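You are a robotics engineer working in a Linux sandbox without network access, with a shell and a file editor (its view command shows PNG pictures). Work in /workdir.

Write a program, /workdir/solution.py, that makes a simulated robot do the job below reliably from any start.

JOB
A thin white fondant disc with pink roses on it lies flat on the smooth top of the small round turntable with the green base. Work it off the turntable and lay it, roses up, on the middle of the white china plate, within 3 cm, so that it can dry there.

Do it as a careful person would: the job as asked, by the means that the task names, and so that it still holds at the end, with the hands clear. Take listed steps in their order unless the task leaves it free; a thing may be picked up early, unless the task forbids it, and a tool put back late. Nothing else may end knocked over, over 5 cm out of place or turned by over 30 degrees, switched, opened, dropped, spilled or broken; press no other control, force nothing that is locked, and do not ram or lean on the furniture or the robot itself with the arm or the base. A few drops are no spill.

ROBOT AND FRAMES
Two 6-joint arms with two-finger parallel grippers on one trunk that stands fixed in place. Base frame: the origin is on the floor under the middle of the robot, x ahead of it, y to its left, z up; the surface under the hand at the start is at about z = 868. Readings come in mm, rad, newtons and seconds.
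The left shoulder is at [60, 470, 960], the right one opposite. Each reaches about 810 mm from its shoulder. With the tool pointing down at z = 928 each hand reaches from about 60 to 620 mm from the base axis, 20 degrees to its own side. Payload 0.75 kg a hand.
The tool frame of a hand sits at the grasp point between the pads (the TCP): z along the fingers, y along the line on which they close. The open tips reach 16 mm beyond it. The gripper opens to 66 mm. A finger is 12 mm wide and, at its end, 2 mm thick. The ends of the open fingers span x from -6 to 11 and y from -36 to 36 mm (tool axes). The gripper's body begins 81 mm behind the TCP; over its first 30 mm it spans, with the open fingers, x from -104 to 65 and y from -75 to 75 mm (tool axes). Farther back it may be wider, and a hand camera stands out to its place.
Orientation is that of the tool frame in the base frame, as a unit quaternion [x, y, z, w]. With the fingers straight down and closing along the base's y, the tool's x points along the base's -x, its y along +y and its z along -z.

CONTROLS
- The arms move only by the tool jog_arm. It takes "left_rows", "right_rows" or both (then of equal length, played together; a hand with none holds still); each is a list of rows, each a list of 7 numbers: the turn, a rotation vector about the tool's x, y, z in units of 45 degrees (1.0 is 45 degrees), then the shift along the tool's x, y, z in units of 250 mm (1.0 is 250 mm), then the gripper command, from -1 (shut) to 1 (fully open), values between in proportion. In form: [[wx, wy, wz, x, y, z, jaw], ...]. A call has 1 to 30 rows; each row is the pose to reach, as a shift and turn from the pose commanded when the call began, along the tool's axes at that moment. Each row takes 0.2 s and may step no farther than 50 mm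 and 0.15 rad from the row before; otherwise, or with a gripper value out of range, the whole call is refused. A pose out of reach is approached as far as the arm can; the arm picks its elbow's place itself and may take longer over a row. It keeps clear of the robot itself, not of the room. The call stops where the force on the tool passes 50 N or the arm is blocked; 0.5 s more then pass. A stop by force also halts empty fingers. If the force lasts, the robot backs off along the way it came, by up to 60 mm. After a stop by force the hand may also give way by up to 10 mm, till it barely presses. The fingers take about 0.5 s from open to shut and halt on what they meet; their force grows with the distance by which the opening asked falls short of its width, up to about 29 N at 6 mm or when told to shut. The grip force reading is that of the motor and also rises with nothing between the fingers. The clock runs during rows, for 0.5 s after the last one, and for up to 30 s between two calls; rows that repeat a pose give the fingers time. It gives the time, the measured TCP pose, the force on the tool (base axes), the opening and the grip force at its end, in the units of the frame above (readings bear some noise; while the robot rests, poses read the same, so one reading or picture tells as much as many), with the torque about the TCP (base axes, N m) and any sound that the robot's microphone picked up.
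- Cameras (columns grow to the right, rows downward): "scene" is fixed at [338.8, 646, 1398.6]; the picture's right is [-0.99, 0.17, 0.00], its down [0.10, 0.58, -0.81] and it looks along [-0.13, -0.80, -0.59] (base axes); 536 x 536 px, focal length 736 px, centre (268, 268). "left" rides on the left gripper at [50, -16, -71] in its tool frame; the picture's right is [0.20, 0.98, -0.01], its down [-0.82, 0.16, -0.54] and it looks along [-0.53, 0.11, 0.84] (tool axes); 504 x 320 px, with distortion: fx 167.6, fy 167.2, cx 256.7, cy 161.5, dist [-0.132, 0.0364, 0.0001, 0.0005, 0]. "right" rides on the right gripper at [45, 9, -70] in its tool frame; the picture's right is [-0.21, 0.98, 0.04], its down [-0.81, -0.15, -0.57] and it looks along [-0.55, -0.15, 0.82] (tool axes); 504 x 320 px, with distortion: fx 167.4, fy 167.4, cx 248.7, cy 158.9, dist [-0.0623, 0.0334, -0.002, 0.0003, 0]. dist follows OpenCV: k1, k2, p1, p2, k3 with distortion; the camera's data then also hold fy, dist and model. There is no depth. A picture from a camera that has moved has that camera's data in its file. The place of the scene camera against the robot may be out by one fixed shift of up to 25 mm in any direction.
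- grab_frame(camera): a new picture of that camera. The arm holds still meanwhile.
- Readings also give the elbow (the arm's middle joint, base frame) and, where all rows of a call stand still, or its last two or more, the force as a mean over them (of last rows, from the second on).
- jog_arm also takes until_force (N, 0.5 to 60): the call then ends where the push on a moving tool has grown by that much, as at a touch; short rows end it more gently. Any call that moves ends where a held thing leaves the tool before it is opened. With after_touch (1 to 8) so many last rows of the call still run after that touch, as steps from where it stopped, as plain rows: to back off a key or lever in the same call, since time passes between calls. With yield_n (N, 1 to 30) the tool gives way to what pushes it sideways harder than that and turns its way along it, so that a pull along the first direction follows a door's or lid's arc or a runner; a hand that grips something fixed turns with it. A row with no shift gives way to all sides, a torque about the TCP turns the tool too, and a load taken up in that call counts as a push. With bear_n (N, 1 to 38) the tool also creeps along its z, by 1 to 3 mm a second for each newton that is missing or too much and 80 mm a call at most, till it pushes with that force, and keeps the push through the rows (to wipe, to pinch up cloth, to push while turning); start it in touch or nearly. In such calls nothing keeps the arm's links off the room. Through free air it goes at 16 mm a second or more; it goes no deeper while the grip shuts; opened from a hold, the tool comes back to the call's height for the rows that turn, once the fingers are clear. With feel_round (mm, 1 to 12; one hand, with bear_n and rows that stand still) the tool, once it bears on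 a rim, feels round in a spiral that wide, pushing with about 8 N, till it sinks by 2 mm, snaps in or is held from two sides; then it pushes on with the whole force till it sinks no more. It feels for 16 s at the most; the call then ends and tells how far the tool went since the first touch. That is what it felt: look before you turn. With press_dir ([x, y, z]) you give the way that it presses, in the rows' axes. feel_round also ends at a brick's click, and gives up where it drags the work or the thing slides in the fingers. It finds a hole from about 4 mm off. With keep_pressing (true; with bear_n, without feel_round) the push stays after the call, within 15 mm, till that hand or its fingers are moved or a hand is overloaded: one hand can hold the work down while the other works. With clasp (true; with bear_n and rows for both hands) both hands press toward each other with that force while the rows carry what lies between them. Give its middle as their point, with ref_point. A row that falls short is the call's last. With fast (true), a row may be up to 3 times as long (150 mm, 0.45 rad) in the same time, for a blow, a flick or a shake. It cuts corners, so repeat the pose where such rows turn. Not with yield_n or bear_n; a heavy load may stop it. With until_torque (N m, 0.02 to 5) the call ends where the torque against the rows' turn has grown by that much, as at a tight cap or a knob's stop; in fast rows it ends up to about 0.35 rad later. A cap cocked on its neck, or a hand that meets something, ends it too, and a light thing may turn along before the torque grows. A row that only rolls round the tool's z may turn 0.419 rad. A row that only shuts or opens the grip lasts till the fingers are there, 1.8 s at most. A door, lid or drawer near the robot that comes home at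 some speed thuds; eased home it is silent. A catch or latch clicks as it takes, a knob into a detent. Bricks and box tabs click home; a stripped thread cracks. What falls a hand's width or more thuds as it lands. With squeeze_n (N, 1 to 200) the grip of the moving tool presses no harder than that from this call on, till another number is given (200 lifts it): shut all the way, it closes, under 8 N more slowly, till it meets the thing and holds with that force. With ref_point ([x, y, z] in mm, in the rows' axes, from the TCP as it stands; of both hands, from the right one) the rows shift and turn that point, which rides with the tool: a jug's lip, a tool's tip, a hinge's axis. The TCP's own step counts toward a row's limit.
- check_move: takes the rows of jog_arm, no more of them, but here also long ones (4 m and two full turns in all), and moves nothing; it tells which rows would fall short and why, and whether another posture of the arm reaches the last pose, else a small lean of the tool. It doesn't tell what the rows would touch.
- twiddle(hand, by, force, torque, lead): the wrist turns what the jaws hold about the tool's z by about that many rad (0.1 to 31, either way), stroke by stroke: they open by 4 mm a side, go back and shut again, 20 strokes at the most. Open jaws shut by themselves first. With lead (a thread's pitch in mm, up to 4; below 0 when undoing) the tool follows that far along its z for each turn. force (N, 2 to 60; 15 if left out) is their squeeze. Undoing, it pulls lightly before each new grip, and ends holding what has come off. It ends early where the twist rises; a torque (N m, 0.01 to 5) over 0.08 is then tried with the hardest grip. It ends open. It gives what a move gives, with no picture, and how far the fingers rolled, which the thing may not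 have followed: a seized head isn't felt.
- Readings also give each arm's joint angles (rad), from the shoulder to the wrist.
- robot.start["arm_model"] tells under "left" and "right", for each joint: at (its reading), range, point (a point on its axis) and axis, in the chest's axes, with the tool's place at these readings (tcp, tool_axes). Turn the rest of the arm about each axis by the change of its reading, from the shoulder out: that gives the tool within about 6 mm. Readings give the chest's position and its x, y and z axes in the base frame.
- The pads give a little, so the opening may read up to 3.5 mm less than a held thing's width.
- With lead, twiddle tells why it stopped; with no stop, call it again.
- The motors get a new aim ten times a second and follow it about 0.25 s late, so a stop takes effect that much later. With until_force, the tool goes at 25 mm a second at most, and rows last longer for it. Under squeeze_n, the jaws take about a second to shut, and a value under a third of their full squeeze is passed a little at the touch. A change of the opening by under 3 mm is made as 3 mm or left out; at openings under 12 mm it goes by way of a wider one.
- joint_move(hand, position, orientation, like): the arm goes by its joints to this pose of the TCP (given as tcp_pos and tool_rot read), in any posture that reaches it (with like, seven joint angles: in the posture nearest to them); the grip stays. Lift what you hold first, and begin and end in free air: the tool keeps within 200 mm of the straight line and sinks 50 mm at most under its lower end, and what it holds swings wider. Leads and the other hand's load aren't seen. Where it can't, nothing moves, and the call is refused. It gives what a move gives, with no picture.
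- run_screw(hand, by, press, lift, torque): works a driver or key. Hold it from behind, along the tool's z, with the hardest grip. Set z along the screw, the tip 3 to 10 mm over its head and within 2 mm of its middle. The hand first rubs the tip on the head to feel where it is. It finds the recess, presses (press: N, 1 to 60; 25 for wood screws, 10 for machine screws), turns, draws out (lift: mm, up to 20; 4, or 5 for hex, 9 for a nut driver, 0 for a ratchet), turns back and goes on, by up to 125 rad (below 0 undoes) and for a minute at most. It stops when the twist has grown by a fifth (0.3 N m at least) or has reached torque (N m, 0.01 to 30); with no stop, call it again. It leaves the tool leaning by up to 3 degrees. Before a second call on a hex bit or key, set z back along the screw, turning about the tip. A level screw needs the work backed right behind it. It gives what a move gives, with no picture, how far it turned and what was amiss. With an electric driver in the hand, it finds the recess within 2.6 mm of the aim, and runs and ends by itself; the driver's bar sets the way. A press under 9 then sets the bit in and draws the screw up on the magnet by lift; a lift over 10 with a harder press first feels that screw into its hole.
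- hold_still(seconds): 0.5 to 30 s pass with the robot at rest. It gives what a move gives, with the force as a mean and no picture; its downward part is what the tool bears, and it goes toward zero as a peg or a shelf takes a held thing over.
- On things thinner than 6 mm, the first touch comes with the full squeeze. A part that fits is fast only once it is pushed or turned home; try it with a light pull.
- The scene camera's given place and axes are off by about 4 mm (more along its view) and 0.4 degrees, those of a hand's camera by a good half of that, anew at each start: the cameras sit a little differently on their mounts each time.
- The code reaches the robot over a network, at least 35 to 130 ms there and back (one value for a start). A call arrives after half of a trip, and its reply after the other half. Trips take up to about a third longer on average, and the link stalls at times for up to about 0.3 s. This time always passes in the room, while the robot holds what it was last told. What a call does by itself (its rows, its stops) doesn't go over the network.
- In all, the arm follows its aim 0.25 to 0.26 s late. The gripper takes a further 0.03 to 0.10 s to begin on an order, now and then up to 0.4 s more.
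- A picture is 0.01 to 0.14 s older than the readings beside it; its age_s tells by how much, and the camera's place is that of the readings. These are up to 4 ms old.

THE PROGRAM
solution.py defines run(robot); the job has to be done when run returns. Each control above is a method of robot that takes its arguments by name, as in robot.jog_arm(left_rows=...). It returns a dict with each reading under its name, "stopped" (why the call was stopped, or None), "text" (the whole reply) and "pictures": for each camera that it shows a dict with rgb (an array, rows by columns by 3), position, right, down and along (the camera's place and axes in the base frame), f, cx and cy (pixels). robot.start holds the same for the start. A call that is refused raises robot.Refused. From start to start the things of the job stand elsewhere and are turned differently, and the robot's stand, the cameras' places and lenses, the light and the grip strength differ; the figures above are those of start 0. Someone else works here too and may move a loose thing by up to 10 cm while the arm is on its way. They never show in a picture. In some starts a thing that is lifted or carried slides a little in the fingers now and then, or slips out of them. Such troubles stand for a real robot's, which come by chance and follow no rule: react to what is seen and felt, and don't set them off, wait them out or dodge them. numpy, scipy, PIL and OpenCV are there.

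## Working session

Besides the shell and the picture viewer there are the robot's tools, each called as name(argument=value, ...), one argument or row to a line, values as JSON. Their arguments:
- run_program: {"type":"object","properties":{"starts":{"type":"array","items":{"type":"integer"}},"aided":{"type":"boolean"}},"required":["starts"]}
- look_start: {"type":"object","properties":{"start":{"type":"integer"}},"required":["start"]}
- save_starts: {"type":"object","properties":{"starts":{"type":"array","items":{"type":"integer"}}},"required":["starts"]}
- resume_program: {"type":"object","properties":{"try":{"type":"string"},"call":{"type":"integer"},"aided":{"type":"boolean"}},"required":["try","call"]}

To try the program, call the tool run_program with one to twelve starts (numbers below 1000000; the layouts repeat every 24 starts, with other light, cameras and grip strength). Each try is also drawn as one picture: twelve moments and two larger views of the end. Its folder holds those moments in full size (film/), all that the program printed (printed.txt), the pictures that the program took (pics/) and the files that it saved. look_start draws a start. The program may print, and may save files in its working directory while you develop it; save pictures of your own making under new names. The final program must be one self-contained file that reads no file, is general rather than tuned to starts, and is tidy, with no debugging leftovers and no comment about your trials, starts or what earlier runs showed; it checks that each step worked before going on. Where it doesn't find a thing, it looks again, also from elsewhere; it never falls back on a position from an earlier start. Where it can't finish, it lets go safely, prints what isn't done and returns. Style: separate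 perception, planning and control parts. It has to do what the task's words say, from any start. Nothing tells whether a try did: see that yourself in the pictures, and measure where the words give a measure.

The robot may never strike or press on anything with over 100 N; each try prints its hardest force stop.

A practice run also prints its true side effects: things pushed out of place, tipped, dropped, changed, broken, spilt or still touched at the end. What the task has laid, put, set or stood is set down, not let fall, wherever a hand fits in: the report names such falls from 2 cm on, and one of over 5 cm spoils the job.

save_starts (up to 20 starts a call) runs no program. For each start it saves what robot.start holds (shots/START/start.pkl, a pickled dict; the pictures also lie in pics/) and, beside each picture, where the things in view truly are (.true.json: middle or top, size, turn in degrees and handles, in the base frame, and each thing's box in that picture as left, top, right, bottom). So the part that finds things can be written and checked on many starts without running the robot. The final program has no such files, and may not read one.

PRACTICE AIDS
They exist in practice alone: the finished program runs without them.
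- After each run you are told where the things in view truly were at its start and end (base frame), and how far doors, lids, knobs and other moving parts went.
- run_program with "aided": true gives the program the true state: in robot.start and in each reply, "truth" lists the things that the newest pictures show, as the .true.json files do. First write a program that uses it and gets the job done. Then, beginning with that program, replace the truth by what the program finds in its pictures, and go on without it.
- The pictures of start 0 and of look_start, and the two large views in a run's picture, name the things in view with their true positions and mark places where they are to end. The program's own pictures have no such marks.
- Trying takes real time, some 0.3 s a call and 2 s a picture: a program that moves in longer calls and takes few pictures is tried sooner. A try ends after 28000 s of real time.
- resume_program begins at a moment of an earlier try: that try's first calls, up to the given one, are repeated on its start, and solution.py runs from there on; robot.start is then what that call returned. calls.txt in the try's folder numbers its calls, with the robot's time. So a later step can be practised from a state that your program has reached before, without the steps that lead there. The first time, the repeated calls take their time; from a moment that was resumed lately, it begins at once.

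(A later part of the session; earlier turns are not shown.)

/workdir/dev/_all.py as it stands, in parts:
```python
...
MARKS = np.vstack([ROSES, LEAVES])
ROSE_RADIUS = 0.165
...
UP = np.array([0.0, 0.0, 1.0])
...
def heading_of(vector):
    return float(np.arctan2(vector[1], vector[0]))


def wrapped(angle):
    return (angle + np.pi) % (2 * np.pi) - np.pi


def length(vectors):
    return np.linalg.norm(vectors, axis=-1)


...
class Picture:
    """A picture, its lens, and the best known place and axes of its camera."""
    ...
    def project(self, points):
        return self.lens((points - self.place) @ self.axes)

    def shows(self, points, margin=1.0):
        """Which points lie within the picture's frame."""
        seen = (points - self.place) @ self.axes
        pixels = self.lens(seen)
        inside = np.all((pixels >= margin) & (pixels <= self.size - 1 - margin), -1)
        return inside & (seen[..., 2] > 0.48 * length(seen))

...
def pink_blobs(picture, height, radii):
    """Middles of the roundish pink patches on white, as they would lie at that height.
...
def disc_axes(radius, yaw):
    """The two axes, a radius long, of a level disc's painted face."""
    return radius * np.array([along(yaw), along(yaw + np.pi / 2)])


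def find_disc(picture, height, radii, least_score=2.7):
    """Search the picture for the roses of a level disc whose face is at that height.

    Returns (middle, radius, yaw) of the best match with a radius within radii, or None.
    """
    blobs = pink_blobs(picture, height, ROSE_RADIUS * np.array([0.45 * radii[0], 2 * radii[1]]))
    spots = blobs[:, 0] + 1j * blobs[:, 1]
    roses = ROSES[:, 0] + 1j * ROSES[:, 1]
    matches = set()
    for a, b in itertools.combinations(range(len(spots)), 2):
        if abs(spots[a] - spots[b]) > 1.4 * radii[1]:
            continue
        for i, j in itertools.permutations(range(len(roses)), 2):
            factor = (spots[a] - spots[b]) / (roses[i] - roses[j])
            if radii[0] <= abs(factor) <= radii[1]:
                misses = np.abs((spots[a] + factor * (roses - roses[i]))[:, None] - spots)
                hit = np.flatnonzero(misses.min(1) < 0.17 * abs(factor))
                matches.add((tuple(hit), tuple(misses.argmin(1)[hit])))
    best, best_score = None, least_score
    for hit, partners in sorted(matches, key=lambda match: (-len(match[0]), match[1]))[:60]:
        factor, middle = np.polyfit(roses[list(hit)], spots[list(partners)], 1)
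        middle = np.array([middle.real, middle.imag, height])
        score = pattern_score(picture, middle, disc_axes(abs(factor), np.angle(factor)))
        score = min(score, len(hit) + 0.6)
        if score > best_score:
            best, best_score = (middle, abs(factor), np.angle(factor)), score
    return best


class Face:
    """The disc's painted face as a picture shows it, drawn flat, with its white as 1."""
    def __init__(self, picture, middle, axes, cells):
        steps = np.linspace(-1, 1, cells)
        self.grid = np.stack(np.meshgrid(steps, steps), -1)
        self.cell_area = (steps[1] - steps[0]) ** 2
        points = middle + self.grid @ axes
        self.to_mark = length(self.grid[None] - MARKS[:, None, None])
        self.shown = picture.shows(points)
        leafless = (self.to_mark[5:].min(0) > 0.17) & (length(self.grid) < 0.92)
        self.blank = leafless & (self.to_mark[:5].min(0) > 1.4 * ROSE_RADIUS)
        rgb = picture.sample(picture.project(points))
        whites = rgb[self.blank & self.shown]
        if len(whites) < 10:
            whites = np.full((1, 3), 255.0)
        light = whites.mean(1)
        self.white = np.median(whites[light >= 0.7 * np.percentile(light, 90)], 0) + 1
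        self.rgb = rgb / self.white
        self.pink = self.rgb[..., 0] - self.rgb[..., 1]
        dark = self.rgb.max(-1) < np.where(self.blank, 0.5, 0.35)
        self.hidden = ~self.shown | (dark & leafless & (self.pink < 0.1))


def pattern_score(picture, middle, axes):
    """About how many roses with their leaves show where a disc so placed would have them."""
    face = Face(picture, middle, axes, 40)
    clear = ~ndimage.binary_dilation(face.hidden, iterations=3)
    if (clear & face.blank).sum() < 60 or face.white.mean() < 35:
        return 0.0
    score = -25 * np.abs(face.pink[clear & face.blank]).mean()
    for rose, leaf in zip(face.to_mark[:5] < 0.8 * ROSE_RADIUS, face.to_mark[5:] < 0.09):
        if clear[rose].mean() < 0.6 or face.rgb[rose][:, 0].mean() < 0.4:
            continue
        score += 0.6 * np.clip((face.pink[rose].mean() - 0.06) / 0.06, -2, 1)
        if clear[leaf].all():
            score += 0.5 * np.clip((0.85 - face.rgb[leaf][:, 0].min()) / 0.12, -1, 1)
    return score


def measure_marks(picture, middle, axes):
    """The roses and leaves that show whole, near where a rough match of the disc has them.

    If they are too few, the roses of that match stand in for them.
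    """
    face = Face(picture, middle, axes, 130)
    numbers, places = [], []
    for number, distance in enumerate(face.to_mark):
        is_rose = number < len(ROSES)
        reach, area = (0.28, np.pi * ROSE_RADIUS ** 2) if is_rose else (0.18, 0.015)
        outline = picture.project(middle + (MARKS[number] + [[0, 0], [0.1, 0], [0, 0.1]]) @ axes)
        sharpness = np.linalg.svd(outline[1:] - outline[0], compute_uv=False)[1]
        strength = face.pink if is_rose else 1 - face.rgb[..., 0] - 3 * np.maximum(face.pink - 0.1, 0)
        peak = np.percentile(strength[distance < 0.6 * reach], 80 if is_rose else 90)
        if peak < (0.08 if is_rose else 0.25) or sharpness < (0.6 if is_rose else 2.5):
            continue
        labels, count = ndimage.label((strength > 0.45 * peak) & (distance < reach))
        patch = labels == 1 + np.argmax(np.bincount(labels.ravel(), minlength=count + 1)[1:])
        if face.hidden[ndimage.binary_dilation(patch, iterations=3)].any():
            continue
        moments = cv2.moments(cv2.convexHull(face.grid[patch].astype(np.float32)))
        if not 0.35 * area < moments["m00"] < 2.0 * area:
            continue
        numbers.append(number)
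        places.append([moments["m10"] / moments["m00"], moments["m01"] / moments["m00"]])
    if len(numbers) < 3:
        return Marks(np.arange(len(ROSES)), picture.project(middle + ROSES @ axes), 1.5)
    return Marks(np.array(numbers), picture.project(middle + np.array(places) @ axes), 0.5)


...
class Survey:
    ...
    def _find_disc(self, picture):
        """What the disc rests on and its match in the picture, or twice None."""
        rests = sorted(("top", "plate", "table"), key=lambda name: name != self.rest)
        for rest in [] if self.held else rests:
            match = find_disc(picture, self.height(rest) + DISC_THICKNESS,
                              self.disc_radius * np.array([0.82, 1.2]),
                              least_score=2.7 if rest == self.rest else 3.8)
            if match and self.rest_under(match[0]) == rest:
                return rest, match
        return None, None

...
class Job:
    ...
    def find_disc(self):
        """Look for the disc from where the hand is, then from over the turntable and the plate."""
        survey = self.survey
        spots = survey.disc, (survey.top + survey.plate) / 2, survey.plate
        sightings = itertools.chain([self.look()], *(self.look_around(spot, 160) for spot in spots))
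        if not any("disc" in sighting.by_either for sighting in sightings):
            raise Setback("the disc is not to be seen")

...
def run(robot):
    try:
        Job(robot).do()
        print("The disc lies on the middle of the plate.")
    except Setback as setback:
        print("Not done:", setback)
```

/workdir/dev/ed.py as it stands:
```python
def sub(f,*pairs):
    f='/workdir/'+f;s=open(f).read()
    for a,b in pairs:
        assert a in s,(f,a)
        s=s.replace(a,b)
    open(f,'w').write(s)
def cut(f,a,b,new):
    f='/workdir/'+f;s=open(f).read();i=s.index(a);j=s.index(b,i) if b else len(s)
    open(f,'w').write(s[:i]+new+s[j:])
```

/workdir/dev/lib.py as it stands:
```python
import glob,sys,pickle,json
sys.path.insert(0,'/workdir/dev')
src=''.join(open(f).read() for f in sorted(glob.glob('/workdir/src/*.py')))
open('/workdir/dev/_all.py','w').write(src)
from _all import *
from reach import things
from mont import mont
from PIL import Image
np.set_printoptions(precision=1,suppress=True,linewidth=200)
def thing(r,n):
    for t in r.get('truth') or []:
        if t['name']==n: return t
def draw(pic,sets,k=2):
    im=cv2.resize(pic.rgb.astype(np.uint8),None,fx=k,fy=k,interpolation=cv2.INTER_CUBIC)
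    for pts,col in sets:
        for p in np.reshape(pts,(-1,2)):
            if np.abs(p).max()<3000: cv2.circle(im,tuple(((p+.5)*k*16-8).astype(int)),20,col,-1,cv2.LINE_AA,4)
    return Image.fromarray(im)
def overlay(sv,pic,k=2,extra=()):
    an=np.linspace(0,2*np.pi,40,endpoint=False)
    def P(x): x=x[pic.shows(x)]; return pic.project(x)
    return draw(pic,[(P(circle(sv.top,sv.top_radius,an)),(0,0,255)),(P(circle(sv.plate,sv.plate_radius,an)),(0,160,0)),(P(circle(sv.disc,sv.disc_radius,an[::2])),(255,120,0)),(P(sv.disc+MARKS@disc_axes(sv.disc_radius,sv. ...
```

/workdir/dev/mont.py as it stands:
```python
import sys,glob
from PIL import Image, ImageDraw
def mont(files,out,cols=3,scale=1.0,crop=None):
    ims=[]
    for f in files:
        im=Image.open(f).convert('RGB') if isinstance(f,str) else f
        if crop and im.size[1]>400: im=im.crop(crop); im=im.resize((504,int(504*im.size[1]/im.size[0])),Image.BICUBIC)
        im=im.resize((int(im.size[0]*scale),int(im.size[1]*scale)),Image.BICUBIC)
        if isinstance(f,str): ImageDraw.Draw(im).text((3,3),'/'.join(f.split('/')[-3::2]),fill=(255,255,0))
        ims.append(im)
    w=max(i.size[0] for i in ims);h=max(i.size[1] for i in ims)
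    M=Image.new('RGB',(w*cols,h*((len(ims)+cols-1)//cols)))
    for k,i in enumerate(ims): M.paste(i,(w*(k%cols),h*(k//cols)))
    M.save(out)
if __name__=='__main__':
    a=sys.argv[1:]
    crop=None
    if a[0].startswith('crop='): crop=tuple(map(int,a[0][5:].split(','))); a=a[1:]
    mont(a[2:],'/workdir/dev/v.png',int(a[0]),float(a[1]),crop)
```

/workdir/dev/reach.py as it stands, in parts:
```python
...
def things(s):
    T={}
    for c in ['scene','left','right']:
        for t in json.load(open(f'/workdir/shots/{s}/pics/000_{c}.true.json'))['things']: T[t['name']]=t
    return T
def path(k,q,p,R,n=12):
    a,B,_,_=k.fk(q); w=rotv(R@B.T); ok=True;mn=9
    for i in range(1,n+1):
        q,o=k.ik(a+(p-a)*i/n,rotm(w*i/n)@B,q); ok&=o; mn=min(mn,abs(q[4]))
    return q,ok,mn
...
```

run_program(
  starts=[0,2,3,5,8,10,12,15],
  aided=true,
)

```text
start 0: the program ran to its end; ended at 286 s after 281 calls; force stops 0; side effects: none; picture: runs/011_start0/film.png
truly, at the start (base frame, mm): pink rose topper middle [360.0, -76.0, 917.0], turned -70.0 degrees; side plate middle [335.0, 161.0, 878.0], turned 1.0 degrees; turntable plate middle [398.0, -83.0, 909.0], turned to 0.0 degrees (shut 0.0, open 360.0); icing turntable middle [398.0, -83.0, 885.0], turned -89.0 degrees; green liner brush middle [615.0, -203.0, 872.0], turned -176.0 degrees; orange wash brush middle [622.0, -251.0, 872.0], turned -180.0 degrees; purple paintbrush middle [642.0, 73.0, 872.0], turned -56.0 degrees; part-painted topper middle [584.0, 205.0, 870.0], turned -86.0 degrees; pink dusting brush middle [629.0, -300.0, 872.0], turned 176.0 degrees; washing-up liquid middle [440.0, 533.0, 981.0], turned -157.0 degrees; gold dust pan middle [725.0, -94.0, 874.0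], turned -80.0 degrees; plain topper middle [705.0, 91.0, 870.0], turned -47.0 degrees
truly, at the end (base frame, mm): pink rose topper middle [360.0, -76.0, 917.0], turned -70.0 degrees; side plate middle [335.0, 161.0, 878.0], turned 1.0 degrees; turntable plate middle [398.0, -83.0, 909.0], turned to 0.0 degrees (shut 0.0, open 360.0); icing turntable middle [398.0, -83.0, 885.0], turned -89.0 degrees; green liner brush middle [615.0, -203.0, 872.0], turned -176.0 degrees; purple paintbrush middle [642.0, 73.0, 872.0], turned -56.0 degrees; orange wash brush middle [622.0, -251.0, 872.0], turned -180.0 degrees; gold dust pan middle [725.0, -94.0, 874.0], turned -80.0 degrees; part-painted topper middle [584.0, 205.0, 870.0], turned -86.0 degrees; pink dusting brush middle [629.0, -300.0, 872.0], turned 176.0 degrees; plain topper middle [705.0, 91.0, 870.0], turned -47.0 degrees; washing-up liquid middle [440.0, 533.0, 981.0], turned -157.0 degrees; purple lid middle [836.0, -69.0, 902.0], turned -78.0 degrees; green lid middle [820.0, 53.0, 902.0], turned -130.0 degrees
truly, parts that move: turntable plate turns from 0 (shut) to 360 (open) degrees: 0 at the start, 0 to 0 on the way, 0 at the end
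back: the hand's camera has lost sight of the disc
Setback: the hand's camera has lost sight of the disc
Setback: the hand's camera has lost sight of the disc
Setback: the hand's camera has lost sight of the disc
Setback: the hand's camera has lost sight of the disc
Setback: the hand's camera has lost sight of the disc
Setback: the hand's camera has lost sight of the disc
Setback: the hand's camera has lost sight of the disc
Setback: the hand's camera has lost sight of the disc
Setback: the hand's camera has lost sight of the disc
Setback: the hand's camera has lost sight of the disc
Setback: the hand's camera has lost sight of the disc
Not done: the hand's camera has lost sight of the disc

start 2: the program ran to its end; ended at 101 s after 95 calls; force stops 0; side effects: none; picture: runs/011_start2/film.png
truly, at the start (base frame, mm): pink rose topper middle [437.0, -146.0, 890.0], turned 100.0 degrees; side plate middle [437.0, 141.0, 848.0], turned -73.0 degrees; turntable plate middle [434.0, -100.0, 882.0], turned to 0.0 degrees (shut 0.0, open 360.0); icing turntable middle [434.0, -100.0, 857.0], turned -84.0 degrees; green liner brush middle [632.0, -189.0, 842.0], turned -171.0 degrees; orange wash brush middle [641.0, -231.0, 842.0], turned -175.0 degrees; pink dusting brush middle [650.0, -272.0, 842.0], turned -179.0 degrees; washing-up liquid middle [514.0, -476.0, 948.0], turned 94.0 degrees; purple paintbrush middle [636.0, 53.0, 842.0], turned -51.0 degrees; part-painted topper middle [614.0, 145.0, 841.0], turned -84.0 degrees; gold dust pan middle [702.0, -93.0, 845.0], turned -39.0 degrees
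truly, at the end (base frame, mm): pink rose topper middle [443.0, 146.0, 847.0], turned 124.0 degrees; side plate middle [437.0, 141.0, 848.0], turned -73.0 degrees; turntable plate middle [434.0, -100.0, 882.0], turned to 2.2 degrees (shut 0.0, open 360.0); icing turntable middle [434.0, -100.0, 857.0], turned -84.0 degrees; part-painted topper middle [614.0, 145.0, 841.0], turned -84.0 degrees; purple paintbrush middle [636.0, 53.0, 842.0], turned -51.0 degrees; plain topper middle [675.0, 73.0, 841.0], turned -70.0 degrees; paint palette middle [649.0, 273.0, 846.0], turned -66.0 degrees; pink lid middle [749.0, 84.0, 871.0], turned -60.0 degrees; gel colour pot middle [749.0, 84.0, 856.0], turned -60.0 degrees; white lid middle [750.0, 157.0, 871.0], turned -130.0 degrees; gold dust pan middle [702.0, -93.0, 845.0], turned -39.0 degrees; gel colour pot middle [750.0, 157.0, 856.0], turned -130.0 degrees; green liner brush middle [632.0, -189.0, 842.0], turned -171.0 degrees; blue lid middle [769.0, 241.0, 871.0], turned -78.0 degrees; gel colour pot middle [769.0, 241.0, 856.0], turned -78.0 degrees
truly, parts that move: turntable plate turns from 0 (shut) to 360 (open) degrees: 0 at the start, -0.3 to 3 on the way, 2.2 at the end
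The disc lies on the middle of the plate.

start 3: the program ran to its end; ended at 212 s after 160 calls; force stops 0; side effects: none; picture: runs/011_start3/film.png
truly, at the start (base frame, mm): pink rose topper middle [374.0, -92.0, 811.0], turned -38.0 degrees; side plate middle [334.0, 138.0, 775.0], turned -3.0 degrees; turntable plate middle [383.0, -69.0, 804.0], turned to -0.0 degrees (shut 0.0, open 360.0); icing turntable middle [383.0, -69.0, 783.0], turned -94.0 degrees; green liner brush middle [565.0, -190.0, 770.0], turned 179.0 degrees; orange wash brush middle [567.0, -233.0, 770.0], turned 175.0 degrees; part-painted topper middle [571.0, 167.0, 768.0], turned -124.0 degrees; pink dusting brush middle [570.0, -276.0, 770.0], turned 171.0 degrees; gold dust pan middle [696.0, -34.0, 773.0], turned -41.0 degrees; paint palette middle [655.0, 233.0, 773.0], turned -109.0 degrees; cupcake middle [514.0, -450.0, 795.0]
truly, at the end (base frame, mm): pink rose topper middle [338.0, 138.0, 774.0], turned -39.0 degrees; side plate middle [334.0, 138.0, 775.0], turned -3.0 degrees; turntable plate middle [383.0, -69.0, 804.0], turned to -3.1 degrees (shut 0.0, open 360.0); icing turntable middle [383.0, -69.0, 783.0], turned -94.0 degrees; part-painted topper middle [571.0, 167.0, 768.0], turned -124.0 degrees; paint palette middle [655.0, 233.0, 773.0], turned -109.0 degrees; plain topper middle [675.0, 79.0, 768.0], turned -108.0 degrees; green liner brush middle [565.0, -190.0, 770.0], turned 179.0 degrees
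truly, parts that move: turntable plate turns from 0 (shut) to 360 (open) degrees: -0 at the start, -3.1 to -0 on the way, -3.1 at the end
Setback: the disc did not stay between the fingertips
Setback: the disc did not stay between the fingertips
Setback: the disc did not stay between the fingertips
The disc lies on the middle of the plate.

start 5: the program ran to its end; ended at 457 s after 305 calls; force stops 0; side effects: none; picture: runs/011_start5/film.png
truly, at the start (base frame, mm): pink rose topper middle [525.0, -65.0, 979.0], turned -157.0 degrees; side plate middle [480.0, 136.0, 934.0], turned 107.0 degrees; turntable plate middle [504.0, -92.0, 971.0], turned to 0.0 degrees (shut 0.0, open 360.0); cupcake middle [649.0, -603.0, 955.0]; icing turntable middle [504.0, -92.0, 943.0], turned -94.0 degrees; cupcake middle [649.0, -510.0, 955.0]; cake board middle [698.0, -559.0, 925.0], turned -91.0 degrees; washing-up liquid middle [655.0, 256.0, 1043.0], turned -82.0 degrees
truly, at the end (base frame, mm): pink rose topper middle [525.0, -65.0, 979.0], turned -157.0 degrees; side plate middle [480.0, 136.0, 934.0], turned 107.0 degrees; turntable plate middle [504.0, -92.0, 971.0], turned to 0.1 degrees (shut 0.0, open 360.0); icing turntable middle [504.0, -92.0, 943.0], turned -94.0 degrees; green liner brush middle [704.0, -224.0, 927.0], turned 179.0 degrees; purple paintbrush middle [751.0, 39.0, 927.0], turned -60.0 degrees; orange wash brush middle [707.0, -271.0, 927.0], turned 175.0 degrees; part-painted topper middle [728.0, 157.0, 925.0], turned -78.0 degrees; plain topper middle [808.0, 92.0, 925.0], turned -139.0 degrees; washing-up liquid middle [655.0, 256.0, 1043.0], turned -82.0 degrees; gold dust pan middle [858.0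, -61.0, 930.0], turned -46.0 degrees; pink dusting brush middle [710.0, -319.0, 927.0], turned 171.0 degrees; purple lid middle [904.0, -130.0, 959.0], turned -113.0 degrees; gel colour pot middle [904.0, -130.0, 942.0], turned -113.0 degrees; pink lid middle [905.0, 57.0, 959.0], turned -127.0 degrees; gel colour pot middle [905.0, 57.0, 942.0], turned -127.0 degrees
truly, parts that move: turntable plate turns from 0 (shut) to 360 (open) degrees: 0 at the start, 0 to 0.3 on the way, 0.1 at the end
back: the hand's camera has lost sight of the disc
Setback: the hand's camera has lost sight of the disc
Setback: the hand's camera has lost sight of the disc
Setback: the hand's camera has lost sight of the disc
Setback: the hand's camera has lost sight of the disc
Setback: the hand's camera has lost sight of the disc
Setback: the hand's camera has lost sight of the disc
Setback: the hand's camera has lost sight of the disc
Setback: the hand's camera has lost sight of the disc
Setback: the hand's camera has lost sight of the disc
Setback: the hand's camera has lost sight of the disc
Setback: the hand's camera has lost sight of the disc
Not done: the hand's camera has lost sight of the disc

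start 8: the program ran to its end; ended at 182 s after 158 calls; force stops 0; side effects: none; picture: runs/011_start8/film.png
truly, at the start (base frame, mm): pink rose topper middle [429.0, 368.0, 1016.0], turned -71.0 degrees; side plate middle [456.0, 674.0, 972.0], turned -73.0 degrees
truly, at the end (base frame, mm): pink rose topper middle [456.0, 663.0, 970.0], turned -58.0 degrees; side plate middle [456.0, 674.0, 972.0], turned -73.0 degrees; part-painted topper middle [630.0, 635.0, 963.0], turned -60.0 degrees; turntable plate middle [444.0, 349.0, 1008.0], turned to 24.9 degrees (shut 0.0, open 360.0); icing turntable middle [444.0, 349.0, 981.0], turned -87.0 degrees; purple paintbrush middle [679.0, 512.0, 965.0], turned -53.0 degrees; washing-up liquid middle [622.0, 392.0, 1086.0], turned -28.0 degrees; fondant lump middle [614.0, 973.0, 972.0]; paint palette middle [773.0, 704.0, 969.0], turned -62.0 degrees; plain topper middle [751.0, 535.0, 963.0], turned -51.0 degrees
truly, parts that move: turntable plate turns from 0 (shut) to 360 (open) degrees: 0 at the start, 0 to 24.9 on the way, 24.9 at the end
Setback: the hand's camera does not show the disc
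Setback: the disc is not where it was expected
Setback: the hand's camera has lost sight of the disc
Setback: the hand's camera does not show the disc
Setback: the hand's camera does not show the disc
The disc lies on the middle of the plate.

start 10: the program ran to its end; ended at 326 s after 321 calls; force stops 0; side effects: none; picture: runs/011_start10/film.png
truly, at the start (base frame, mm): pink rose topper middle [416.0, 428.0, 1046.0], turned 117.0 degrees; side plate middle [385.0, 667.0, 1002.0], turned -117.0 degrees; turntable plate middle [394.0, 397.0, 1038.0], turned to 0.0 degrees (shut 0.0, open 360.0); icing turntable middle [394.0, 397.0, 1011.0], turned -86.0 degrees; washing-up liquid middle [606.0, 370.0, 1120.0], turned 71.0 degrees; green liner brush middle [616.0, 286.0, 995.0], turned -173.0 degrees; purple paintbrush middle [631.0, 563.0, 995.0], turned -53.0 degrees; orange wash brush middle [625.0, 238.0, 995.0], turned -177.0 degrees; part-painted topper middle [578.0, 683.0, 993.0], turned -100.0 degrees; pink dusting brush middle [634.0, 190.0, 995.0], turned 179.0 degrees; plain topper middle [687.0, 573.0, 993.0], turned -36.0 degrees; gold dust pan middle [739.0, 378.0, 998.0], turned -127.0 degrees
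truly, at the end (base frame, mm): pink rose topper middle [416.0, 428.0, 1046.0], turned 117.0 degrees; side plate middle [385.0, 667.0, 1002.0], turned -117.0 degrees; turntable plate middle [394.0, 397.0, 1038.0], turned to 0.0 degrees (shut 0.0, open 360.0); icing turntable middle [394.0, 397.0, 1011.0], turned -86.0 degrees; washing-up liquid middle [606.0, 370.0, 1120.0], turned 71.0 degrees; green liner brush middle [616.0, 286.0, 995.0], turned -173.0 degrees; orange wash brush middle [625.0, 238.0, 995.0], turned -177.0 degrees; pink dusting brush middle [634.0, 190.0, 995.0], turned 179.0 degrees; purple paintbrush middle [631.0, 563.0, 995.0], turned -53.0 degrees; gold dust pan middle [739.0, 378.0, 998.0], turned -127.0 degrees; plain topper middle [687.0, 573.0, 993.0], turned -36.0 degrees; part-painted topper middle [578.0, 683.0, 993.0], turned -100.0 degrees; purple lid middle [830.0, 429.0, 1029.0], turned -75.0 degrees; red lid middle [834.0, 332.0, 1029.0], turned -103.0 degrees; gel colour pot middle [830.0, 429.0, 1011.0], turned -75.0 degrees; gel colour pot middle [834.0, 332.0, 1011.0], turned -103.0 degrees
truly, parts that move: turntable plate turns from 0 (shut) to 360 (open) degrees: 0 at the start, 0 to 0 on the way, 0 at the end
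back: the hand's camera has lost sight of the disc
Setback: the hand's camera has lost sight of the disc
Setback: the hand's camera has lost sight of the disc
Setback: the hand's camera has lost sight of the disc
Setback: the hand's camera has lost sight of the disc
Setback: the hand's camera has lost sight of the disc
Setback: the hand's camera has lost sight of the disc
Setback: the hand's camera has lost sight of the disc
Setback: the hand's camera has lost sight of the disc
Setback: the hand's camera has lost sight of the disc
Setback: the hand's camera has lost sight of the disc
Setback: the hand's camera has lost sight of the disc
Not done: the hand's camera has lost sight of the disc

start 12: the program ran to its end; ended at 114 s after 105 calls; force stops 0; side effects: none; picture: runs/011_start12/film.png
truly, at the start (base frame, mm): pink rose topper middle [422.0, -118.0, 826.0], turned 109.0 degrees; side plate middle [357.0, 107.0, 790.0], turned 145.0 degrees; turntable plate middle [393.0, -130.0, 819.0], turned to 0.0 degrees (shut 0.0, open 360.0); icing turntable middle [393.0, -130.0, 798.0], turned -91.0 degrees; part-painted topper middle [566.0, 110.0, 783.0], turned -114.0 degrees; green liner brush middle [577.0, -241.0, 785.0], turned -178.0 degrees; orange wash brush middle [582.0, -283.0, 785.0], turned 178.0 degrees; pink dusting brush middle [587.0, -325.0, 785.0], turned 174.0 degrees; plain topper middle [626.0, 51.0, 783.0], turned -87.0 degrees; purple paintbrush middle [609.0, -3.0, 785.0], turned -58.0 degrees; paint palette middle [679.0, 185.0, 788.0], turned -91.0 degrees; fondant lump middle [580.0, 404.0, 792.0]
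truly, at the end (base frame, mm): pink rose topper middle [364.0, 106.0, 789.0], turned 176.0 degrees; side plate middle [357.0, 107.0, 790.0], turned 145.0 degrees; turntable plate middle [393.0, -130.0, 819.0], turned to 4.9 degrees (shut 0.0, open 360.0); icing turntable middle [393.0, -130.0, 798.0], turned -91.0 degrees; part-painted topper middle [566.0, 110.0, 783.0], turned -114.0 degrees; purple paintbrush middle [609.0, -3.0, 785.0], turned -58.0 degrees; plain topper middle [626.0, 51.0, 783.0], turned -87.0 degrees; paint palette middle [679.0, 185.0, 788.0], turned -91.0 degrees; green liner brush middle [577.0, -241.0, 785.0], turned -178.0 degrees; pink lid middle [737.0, 39.0, 812.0], turned -64.0 degrees; gel colour pot middle [737.0, 39.0, 798.0], turned -64.0 degrees; gold dust pan middle [693.0, -125.0, 787.0], turned -100.0 degrees; fondant lump middle [580.0, 404.0, 792.0]; green lid middle [733.0, -35.0, 812.0], turned -127.0 degrees; gel colour pot middle [733.0, -35.0, 798.0], turned -127.0 degrees
truly, parts that move: turntable plate turns from 0 (shut) to 360 (open) degrees: 0 at the start, 0 to 4.9 on the way, 4.9 at the end
Setback: the hand's camera has lost sight of the disc
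The disc lies on the middle of the plate.

start 15: the program ran to its end; ended at 133 s after 115 calls; force stops 0; side effects: none; picture: runs/011_start15/film.png
truly, at the start (base frame, mm): pink rose topper middle [388.0, -136.0, 825.0], turned -95.0 degrees; side plate middle [432.0, 125.0, 784.0], turned -103.0 degrees; turntable plate middle [420.0, -120.0, 817.0], turned to 0.0 degrees (shut 0.0, open 360.0); icing turntable middle [420.0, -120.0, 793.0], turned -95.0 degrees; green liner brush middle [604.0, -246.0, 779.0], turned 178.0 degrees; orange wash brush middle [606.0, -290.0, 779.0], turned 174.0 degrees; pink dusting brush middle [608.0, -334.0, 779.0], turned 170.0 degrees; washing-up liquid middle [490.0, 481.0, 876.0], turned -6.0 degrees; part-painted topper middle [636.0, 105.0, 777.0], turned -102.0 degrees; cupcake middle [548.0, -511.0, 805.0]; gold dust pan middle [732.0, -158.0, 781.0], turned -67.0 degrees; plain topper middle [685.0, 27.0, 777.0], turned -95.0 degrees
truly, at the end (base frame, mm): pink rose topper middle [436.0, 122.0, 783.0], turned -82.0 degrees; side plate middle [427.0, 123.0, 784.0], turned -105.0 degrees; turntable plate middle [420.0, -120.0, 817.0], turned to 5.3 degrees (shut 0.0, open 360.0); icing turntable middle [420.0, -120.0, 793.0], turned -95.0 degrees; part-painted topper middle [636.0, 105.0, 777.0], turned -102.0 degrees; purple paintbrush middle [652.0, -2.0, 779.0], turned -61.0 degrees; plain topper middle [685.0, 27.0, 777.0], turned -95.0 degrees; paint palette middle [709.0, 192.0, 782.0], turned -73.0 degrees; pink lid middle [769.0, 23.0, 806.0], turned -68.0 degrees; green liner brush middle [604.0, -246.0, 779.0], turned 178.0 degrees; gel colour pot middle [769.0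, 23.0, 792.0], turned -68.0 degrees; washing-up liquid middle [490.0, 481.0, 876.0], turned -6.0 degrees; gold dust pan middle [732.0, -158.0, 781.0], turned -67.0 degrees; yellow lid middle [785.0, -71.0, 806.0], turned -59.0 degrees; gel colour pot middle [785.0, -71.0, 792.0], turned -59.0 degrees; orange wash brush middle [606.0, -290.0, 779.0], turned 174.0 degrees
truly, parts that move: turntable plate turns from 0 (shut) to 360 (open) degrees: 0 at the start, 0 to 5.3 on the way, 5.3 at the end
Setback: the disc is not where it was expected
The disc lies on the middle of the plate.
```

```bash
cd /workdir && for s in 0 5 10 12 8; do echo == $s; grep -B1 -m3 "^Setback: the hand" runs/011_start$s/out.txt | grep look | cut -c1-150; done; python3 - <<'EOF'
import subprocess,re
fs=[]
for s,n in ((0,1),(5,2),(10,1),(12,1),(8,4)):
    L=open(f'/workdir/runs/011_start{s}/out.txt').read().split('\n');k=0
    for a,b in zip(L,L[1:]):
        if b.startswith("Setback: the hand") and k<n:
            k+=1;fs.append(f'runs/011_start{s}/ov_%03d%s.jpg'%(int(a[:3]),'l' if s in(8,10) else 'r'))
print(fs);subprocess.run(['python3','dev/mont.py','3','0.9']+fs)
EOF
```

```text
== 0
 13 look rake/watch     pt  top d [-37.7   6.7] oh-6.9 tip25.2 corr [-1.1  1.4  0.1] | m5 (70 29 0) | (7 29 56) TRUE d[-38.   7.   8.] tilt 0 top[398.
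 27 look rake/watch     pt  top d [-38.1   6.9] oh-6.9 tip22.6 corr [-1.   0.7 -0.1] | m5 (70 30 0) | (7 30 55) TRUE d[-38.   7.   8.] tilt 0 top[398.
 41 look rake/watch     t   top d [-38.1   6.9] oh-7.0 tip23.2 corr [-1.   0.6 -0.5] | m5 (70 29 0) | (0 30 55) TRUE d[-38.   7.   8.] tilt 0 top[398.
== 5
 17 look rake/watch     pt  top d [20.8 27.1] oh-11.4 tip20.9 corr [-0.6  0.4  0.8] | m5 (27 14 0) | (15 26 11) TRUE d[21. 27.  8.] tilt 0 top[504.0, 
 31 look rake/watch     pt  top d [20.7 27.2] oh-11.4 tip15.6 corr [-0.5  0.3  0.4] | m5 (26 13 0) | (16 25 11) TRUE d[21. 27.  8.] tilt 0 top[504.0, 
 45 look rake/watch     pt  top d [20.8 27.2] oh-11.4 tip13.6 corr [-0.6  0.1  0.6] | m5 (27 12 0) | (16 26 11) TRUE d[21. 27.  8.] tilt 0 top[504.0, 
== 10
 15 look l_ground/watch t   top d [22.4 30.6] oh-4.6 tip13.6 corr [-0.7  1.4  1.1] | (0 15 40) TRUE d[22. 31.  8.] tilt 0 top[394.0, 397.0] spin 0.0
 31 look l_ground/watch t   top d [22.5 30.8] oh-4.7 tip14.2 corr [-0.5  0.6  0.8] | (0 16 40) TRUE d[22. 31.  8.] tilt 0 top[394.0, 397.0] spin 0.0
 47 look l_ground/watch t   top d [22.3 30.9] oh-4.8 tip14.7 corr [-0.1  0.2  0.2] | (0 16 40) TRUE d[22. 31.  8.] tilt 0 top[394.0, 397.0] spin 0.0
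== 12
 13 look rake/watch     t   top d [29.4 12.1] oh-14.8 tip25.8 corr [-0.1  0.3  0.1] | (32 21 0) | (0 36 29) TRUE d[-1. 15.  7.] tilt 0 top[393.0, -130
== 8
 12 look r>/look_around p   top d [-14.8  17.6] oh-24.8 tip174.6 corr [10.8  2.1 10.7] | m5 (58 40 0) | (8 0 0) TRUE d[-15.  19.   8.] tilt 0 top[444.
 84 look take/watch     p   top d [-63.8 -16.6] oh17.9 tip58.6 corr [ 1.4  0.8 -0.3] | m4 (58 25 0) | (11 0 0) TRUE d[-66. -17.   8.] tilt 0 top[444.0
 96 look r>/look_around p   top d [-63.5 -16.3] oh17.4 tip105.3 corr [-1.2  1.3  0.8] | m5 (58 27 0) | (9 0 0) TRUE d[-66. -17.   8.] tilt 0 top[444.0
['runs/011_start0/ov_013r.jpg', 'runs/011_start5/ov_017r.jpg', 'runs/011_start5/ov_031r.jpg', 'runs/011_start10/ov_015l.jpg', 'runs/011_start12/ov_013r.jpg', 'runs/011_start8/ov_012l.jpg', 'runs/011_start8/ov_084l.jpg', 'runs/011_start8/ov_096l.jpg', 'runs/011_start8/ov_107l.jpg']
```

View /workdir/dev/v.png

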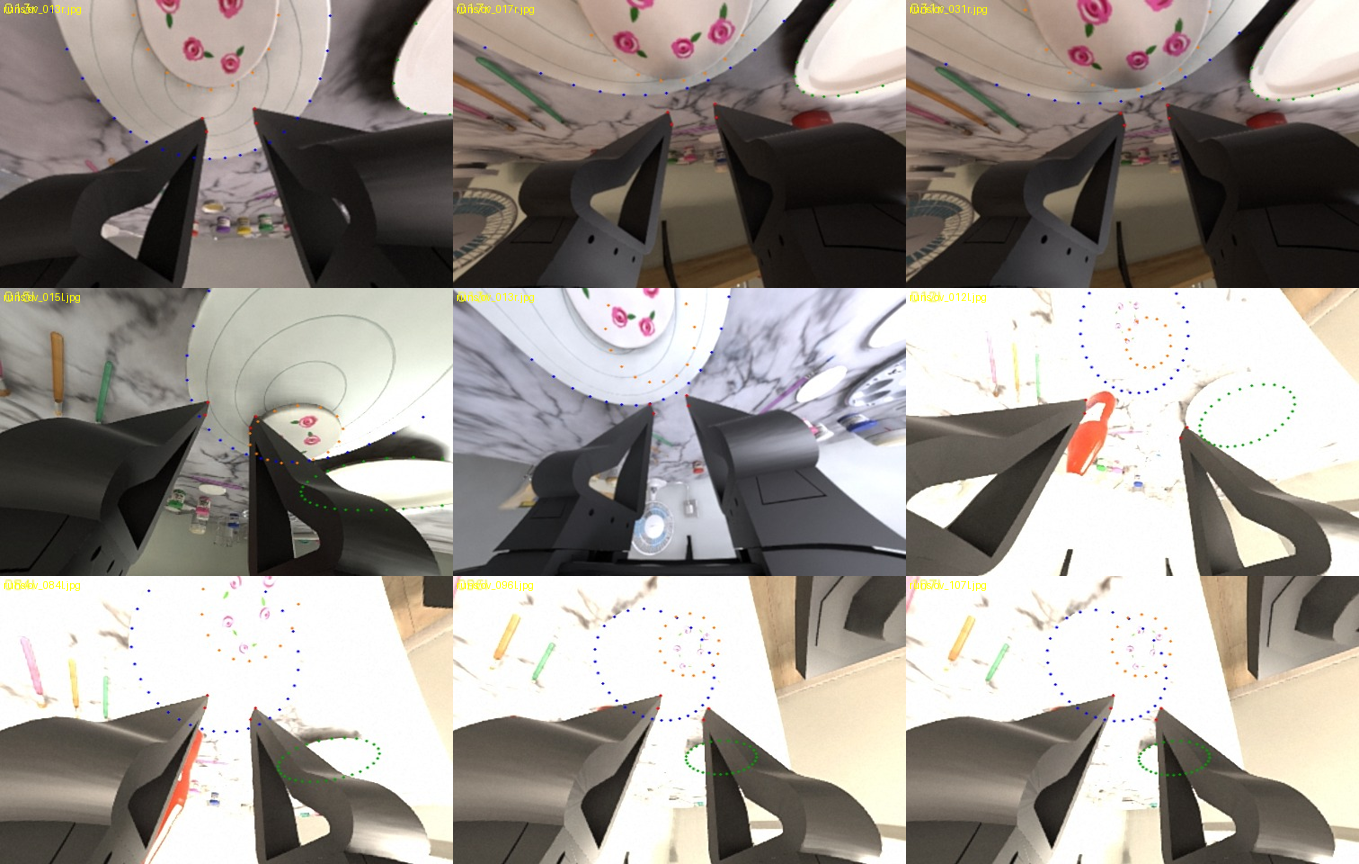

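```bash
cd /workdir && cat > dev/mkset.py <<'EOF'
# collect hand pictures with a rough true disc pose (from truth, camera pose as read)
from lib import *
out=[];seen=set()
for f in sorted(glob.glob('/workdir/runs/0[01]*/log.pkl')):
    run=f.split('/')[-2]
    if int(run[:3])<7: continue
    L=pickle.load(open(f,'rb'));T={}
    for i,(n,k,x) in enumerate(L):
        for t in x.get('truth') or []: T[t['name']]=t
        d=T.get('pink rose topper')
        if not d or d['tilt']>3: continue
        for cam,p in (x.get('pictures') or {}).items():
            if cam=='scene': continue
            key=(run[4:],cam,tuple(np.round(np.array(p['position'])/8)),tuple(np.round(np.array(d['centre'])/8)))
            if key in seen: continue
            seen.add(key);out.append((run,i,cam,p,np.array(d['centre'])+2.2*UP,d['size'][0]/2))
pickle.dump(out,open('/tmp/set.pkl','wb'));print(len(out),d)
EOF
python3 dev/mkset.py; cat > /tmp/c.py <<'EOF'
import sys; sys.path.insert(0,'/workdir/dev')
from lib import *
import _all
ims=[]
for run,i in (('011_start0',13),('011_start5',17),('011_start10',15),('011_start8',12),('011_start8',84),('011_start8',96)):
    L=pickle.load(open(f'/workdir/runs/{run}/log.pkl','rb'));x=L[i][2];p=Picture(list(x['pictures'].values())[0]);d=[thing(y[2],'pink rose topper') for y in L[:i+1]];d=[y for y in d if y][-1]
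    h=d['centre'][2]+2.2;r=np.array([25,42])
    b=pink_blobs(p,h,ROSE_RADIUS*np.array([.45*r[0],2*r[1]]));m=find_disc(p,h,r,least_score=-5)
    print(run,i,len(b),m,m and pattern_score(p,m[0],disc_axes(*m[1:])))
    c=p.project(np.array(d['centre'])).astype(int);c=np.clip(c,70,[430,250])*3
    ims.append(draw(p,[(p.project(b),(0,0,255))]+([(p.project(m[0]+MARKS@disc_axes(*m[1:])),(0,200,200))] if m else []),3).crop((c[0]-210,c[1]-210,c[0]+210,c[1]+210)))
mont(ims,'/workdir/dev/v.png',3)
EOF
python3 /tmp/c.py
```

```text
345 {'name': 'pink rose topper', 'centre': [456.0, 663.0, 970.0], 'size': [71.0, 70.0, 5.0], 'yaw': -58.0, 'tilt': 0, 'foot_top_z': [967.0, 972.0]}
011_start0 13 8 (array([359. , -73.6, 919.2]), np.float64(34.912094026620416), np.float64(-1.2015625233961156)) 2.1037917
011_start5 17 5 (array([522.6, -71. , 981.2]), np.float64(34.93647342924003), np.float64(-2.7778068750683764)) 2.097275
011_start10 15 4 (array([ 408.5,  418.4, 1048.2]), np.float64(30.12356562863902), np.float64(1.9829570705206543)) 2.0884035
011_start8 12 8 (array([ 435.9,  360.4, 1018.2]), np.float64(35.699648118046504), np.float64(-1.2772288059691448)) 1.4119802
011_start8 84 10 (array([ 382. ,  326.1, 1018.2]), np.float64(34.28012155912591), np.float64(-1.1232759963136694)) 2.6890907
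011_start8 96 5 (array([ 383. ,  325.2, 1018.2]), np.float64(35.28327452877408), np.float64(-1.0802340295945658)) 1.101748
```

View /workdir/dev/v.png

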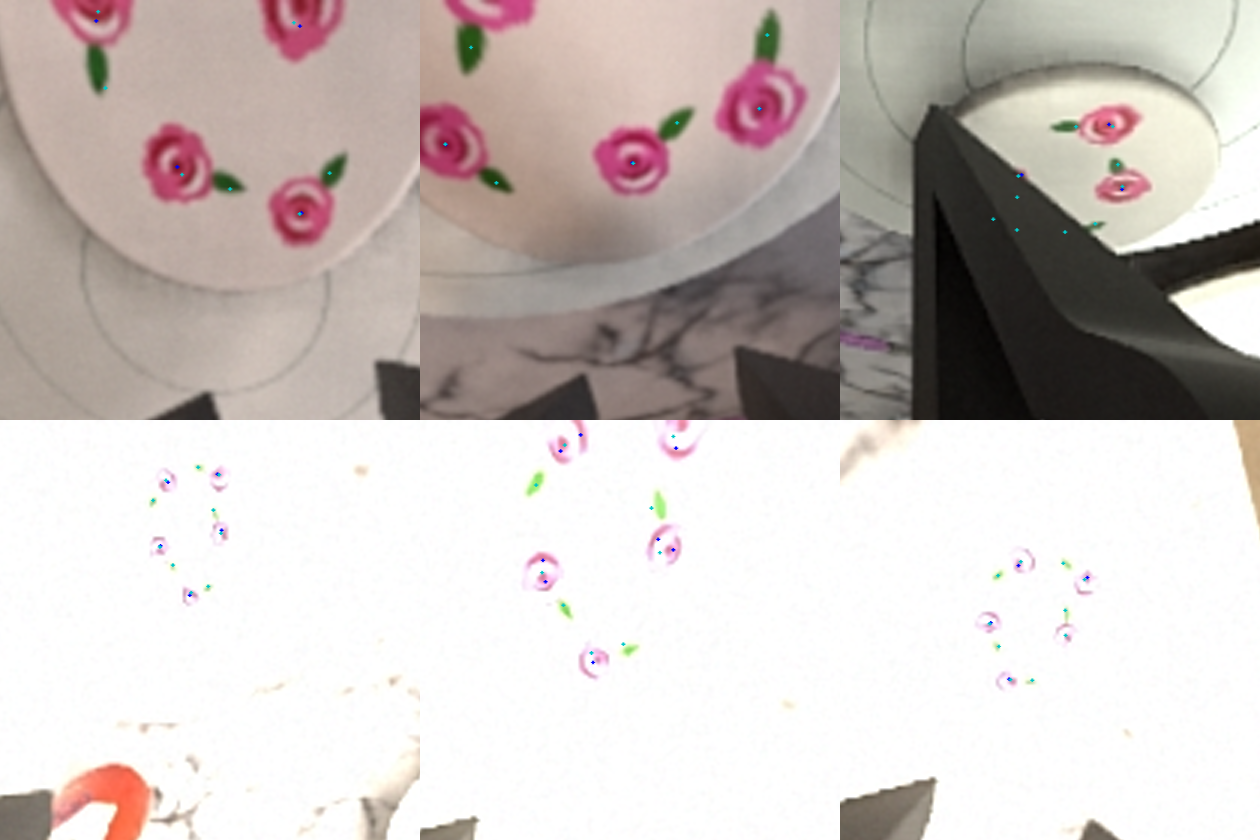

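```bash
cd /workdir && cat > /tmp/e6.py <<'EOF'
import sys; sys.path.insert(0,'/workdir/dev')
from ed import *
cut('src/10_perc.py','        self.white = np.median(whites','def measure_marks','''        self.white = np.median(whites[light >= 0.7 * np.percentile(light, 90)], 0) + 1
        rgb = (rgb / self.white).astype(np.float32)
        dark = rgb.max(-1) < np.where(self.blank, 0.5, 0.35)
        self.hidden = ~self.shown | (dark & leafless & (rgb[..., 0] - rgb[..., 1] < 0.1))
        self.clear = ~ndimage.binary_dilation(self.hidden, iterations=cells // 13)
        weight = (self.blank & self.clear).astype(np.float32)
        shade = ((cv2.GaussianBlur(rgb * weight[..., None], (0, 0), cells / 14) + 0.01)
                 / (cv2.GaussianBlur(weight, (0, 0), cells / 14)[..., None] + 0.01))
        self.rgb = rgb / shade
        self.pink = self.rgb[..., 0] - self.rgb[..., 1]
        self.green = 1 - self.rgb[..., ::2].mean(-1) - 3 * np.maximum(self.pink - 0.1, 0)


def pattern_score(picture, middle, axes):
    """About how many roses with their leaves show where a disc so placed would have them."""
    face = Face(picture, middle, axes, 40)
    blank = face.clear & face.blank
    if blank.sum() < 60 or face.white.mean() < 35:
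        return 0.0
    least_pink = 0.012 + 4 * np.abs(face.pink[blank]).mean()
    least_green = 0.03 + 4 * np.abs(face.green[blank]).mean()
    score = -6 * least_pink
    for rose, leaf in zip(face.to_mark[:5] < ROSE_RADIUS, face.to_mark[5:] < 0.09):
        if face.clear[rose].mean() < 0.5 or face.rgb[rose][:, 0].mean() < 0.4:
            continue
        score += 0.6 * np.clip(face.pink[rose & face.clear].mean() / least_pink - 1, -2, 1)
        if face.clear[leaf].all():
            score += 0.5 * np.clip(face.green[leaf].max() / least_green - 1, -1, 1)
    return score


''')
sub('src/10_perc.py',("face.pink if is_rose else 1 - face.rgb[..., 0] - 3 * np.maximum(face.pink - 0.1, 0)","face.pink if is_rose else face.green"),
("def find_disc(picture, height, radii, least_score=2.7):","def find_disc(picture, height, radii, expected=None, least_score=2.7):"),
("within radii, or None.\n    \"\"\"\n    blobs = pink","within radii, or None.\n    A match that agrees with expected, (middle, yaw), needs less to show for itself.\n    \"\"\"\n    blobs = pink"),
('''        score = min(score, len(hit) + 0.6)
''','''        score = min(score, len(hit) + 0.6)
        if expected and length(middle - expected[0]) < 15:
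            score += 1.2 * (abs(wrapped(np.angle(factor) - expected[1])) < 0.3)
'''))
sub('src/20_est.py',('''                              self.disc_radius * np.array([0.82, 1.2]),
''','''                              self.disc_radius * np.array([0.82, 1.2]),
                              expected=(self.disc, self.belief["disc"][3]),
'''))
EOF
python3 /tmp/e6.py; cat > dev/t_score.py <<'EOF'
from lib import *
import _all,os
S=pickle.load(open('/tmp/set.pkl','rb'))
for st in sorted(map(int,os.listdir('/workdir/shots'))):
    s=pickle.load(open(f'/workdir/shots/{st}/start.pkl','rb'));d=things(st)['pink rose topper']
    for c,p in s['pictures'].items(): S.append(('shot',st,c,p,np.array(d['centre'])+2.2*UP,d['size'][0]/2))
rec=[];ps=_all.pattern_score
def f(p,m,a):
    s=ps(p,m,a);rec.append((s,m,a));return s
_all.pattern_score=f
pos=[];neg=[];wrong=[]
for run,i,c,p,m,r in S:
    p=Picture(p);rec.clear();b=find_disc(p,m[2],r*np.array([.6,1.6]),least_score=-9)
    tol=15+0.12*length(p.place-m)
    near=[x for x in rec if length(x[1]-m)<tol];far=[x for x in rec if length(x[1]-m)>tol+40]
    if p.shows(m[None],5)[0]: pos.append((round(float(max([x[0] for x in near],default=-9)),1),run,i,c))
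    if far: neg.append((round(float(max(x[0] for x in far)),1),run,i,c))
    if b:
        w=[x[0] for x in rec if abs(wrapped(heading_of(x[2][0])-b[2]))>0.4]
        if w: wrong.append((round(float(max(w)),1),run,i,c))
pos.sort();neg.sort();wrong.sort()
print(len(pos),np.percentile([x[0] for x in pos],[5,10,25,50]));print([x for x in pos if x[0]<2.9]);print('scene',[x for x in pos if x[3]=='scene'][:8]);print(neg[-8:]);print(wrong[-5:])
EOF
python3 dev/t_score.py
```

```text
409 [2.  2.6 3.8 5.3]
[(-9.0, '010_start8', 0, 'left'), (-9.0, '011_start12', 80, 'right'), (-9.0, '011_start2', 0, 'left'), (-9.0, '011_start5', 0, 'left'), (-9.0, '011_start8', 9, 'left'), (-9.0, '011_start8', 133, 'left'), (-9.0, 'shot', 2, 'left'), (-9.0, 'shot', 5, 'left'), (-9.0, 'shot', 6, 'left'), (-9.0, 'shot', 7, 'left'), (-9.0, 'shot', 8, 'left'), (-9.0, 'shot', 21, 'left'), (-9.0, 'shot', 23, 'left'), (-3.3, '011_start8', 136, 'left'), (-2.9, '011_start15', 93, 'right'), (-1.7, '011_start15', 90, 'right'), (-0.9, '011_start12', 83, 'right'), (0.3, 'shot', 18, 'left'), (0.7, 'shot', 16, 'left'), (2.0, '008_start0', 40, 'right'), (2.0, '008_start0', 43, 'right'), (2.0, '011_start0', 13, 'right'), (2.0, '011_start0', 27, 'right'), (2.0, 'shot', 7, 'right'), (2.1, '008_start0', 18, 'right'), (2.1, '009_start0', 63, 'right'), (2.1, '011_start0', 87, 'right'), (2.1, '011_start0', 279, 'right'), (2.1, '011_start10', 15, 'left'), (2.1, '011_start10', 319, 'left'), (2.1, '011_start12', 13, 'right'), (2.5, '010_start1', 114, 'right'), (2.6, '010_start1', 18, 'right'), (2.6, '010_start1', 20, 'right'), (2.6, '010_start1', 24, 'right'), (2.6, '010_start1', 111, 'right'), (2.6, '011_start0', 17, 'right'), (2.6, '011_start0', 31, 'right'), (2.6, '011_start5', 17, 'right'), (2.6, '011_start5', 21, 'right'),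 (2.6, '011_start5', 35, 'right'), (2.6, '011_start5', 49, 'right'), (2.6, '011_start5', 63, 'right'), (2.6, '011_start5', 119, 'right'), (2.6, '011_start5', 161, 'right'), (2.6, 'shot', 6, 'right')]
scene [(5.2, 'shot', 5, 'scene'), (5.3, 'shot', 0, 'scene'), (5.3, 'shot', 2, 'scene'), (5.3, 'shot', 3, 'scene'), (5.3, 'shot', 6, 'scene'), (5.3, 'shot', 7, 'scene'), (5.3, 'shot', 8, 'scene'), (5.3, 'shot', 10, 'scene')]
[(-1.8, 'shot', 23, 'right'), (-1.7, '010_start19', 44, 'right'), (-1.5, '011_start15', 90, 'right'), (-1.5, '011_start2', 15, 'right'), (-1.3, '011_start2', 29, 'right'), (-1.3, '011_start2', 35, 'right'), (-1.2, '011_start2', 19, 'right'), (-0.9, '011_start5', 63, 'right')]
[(2.6, '011_start5', 161, 'right'), (2.6, 'shot', 16, 'right'), (2.7, '011_start5', 269, 'right'), (3.0, '007_start0', 53, 'right'), (3.0, '011_start5', 101, 'right')]
```

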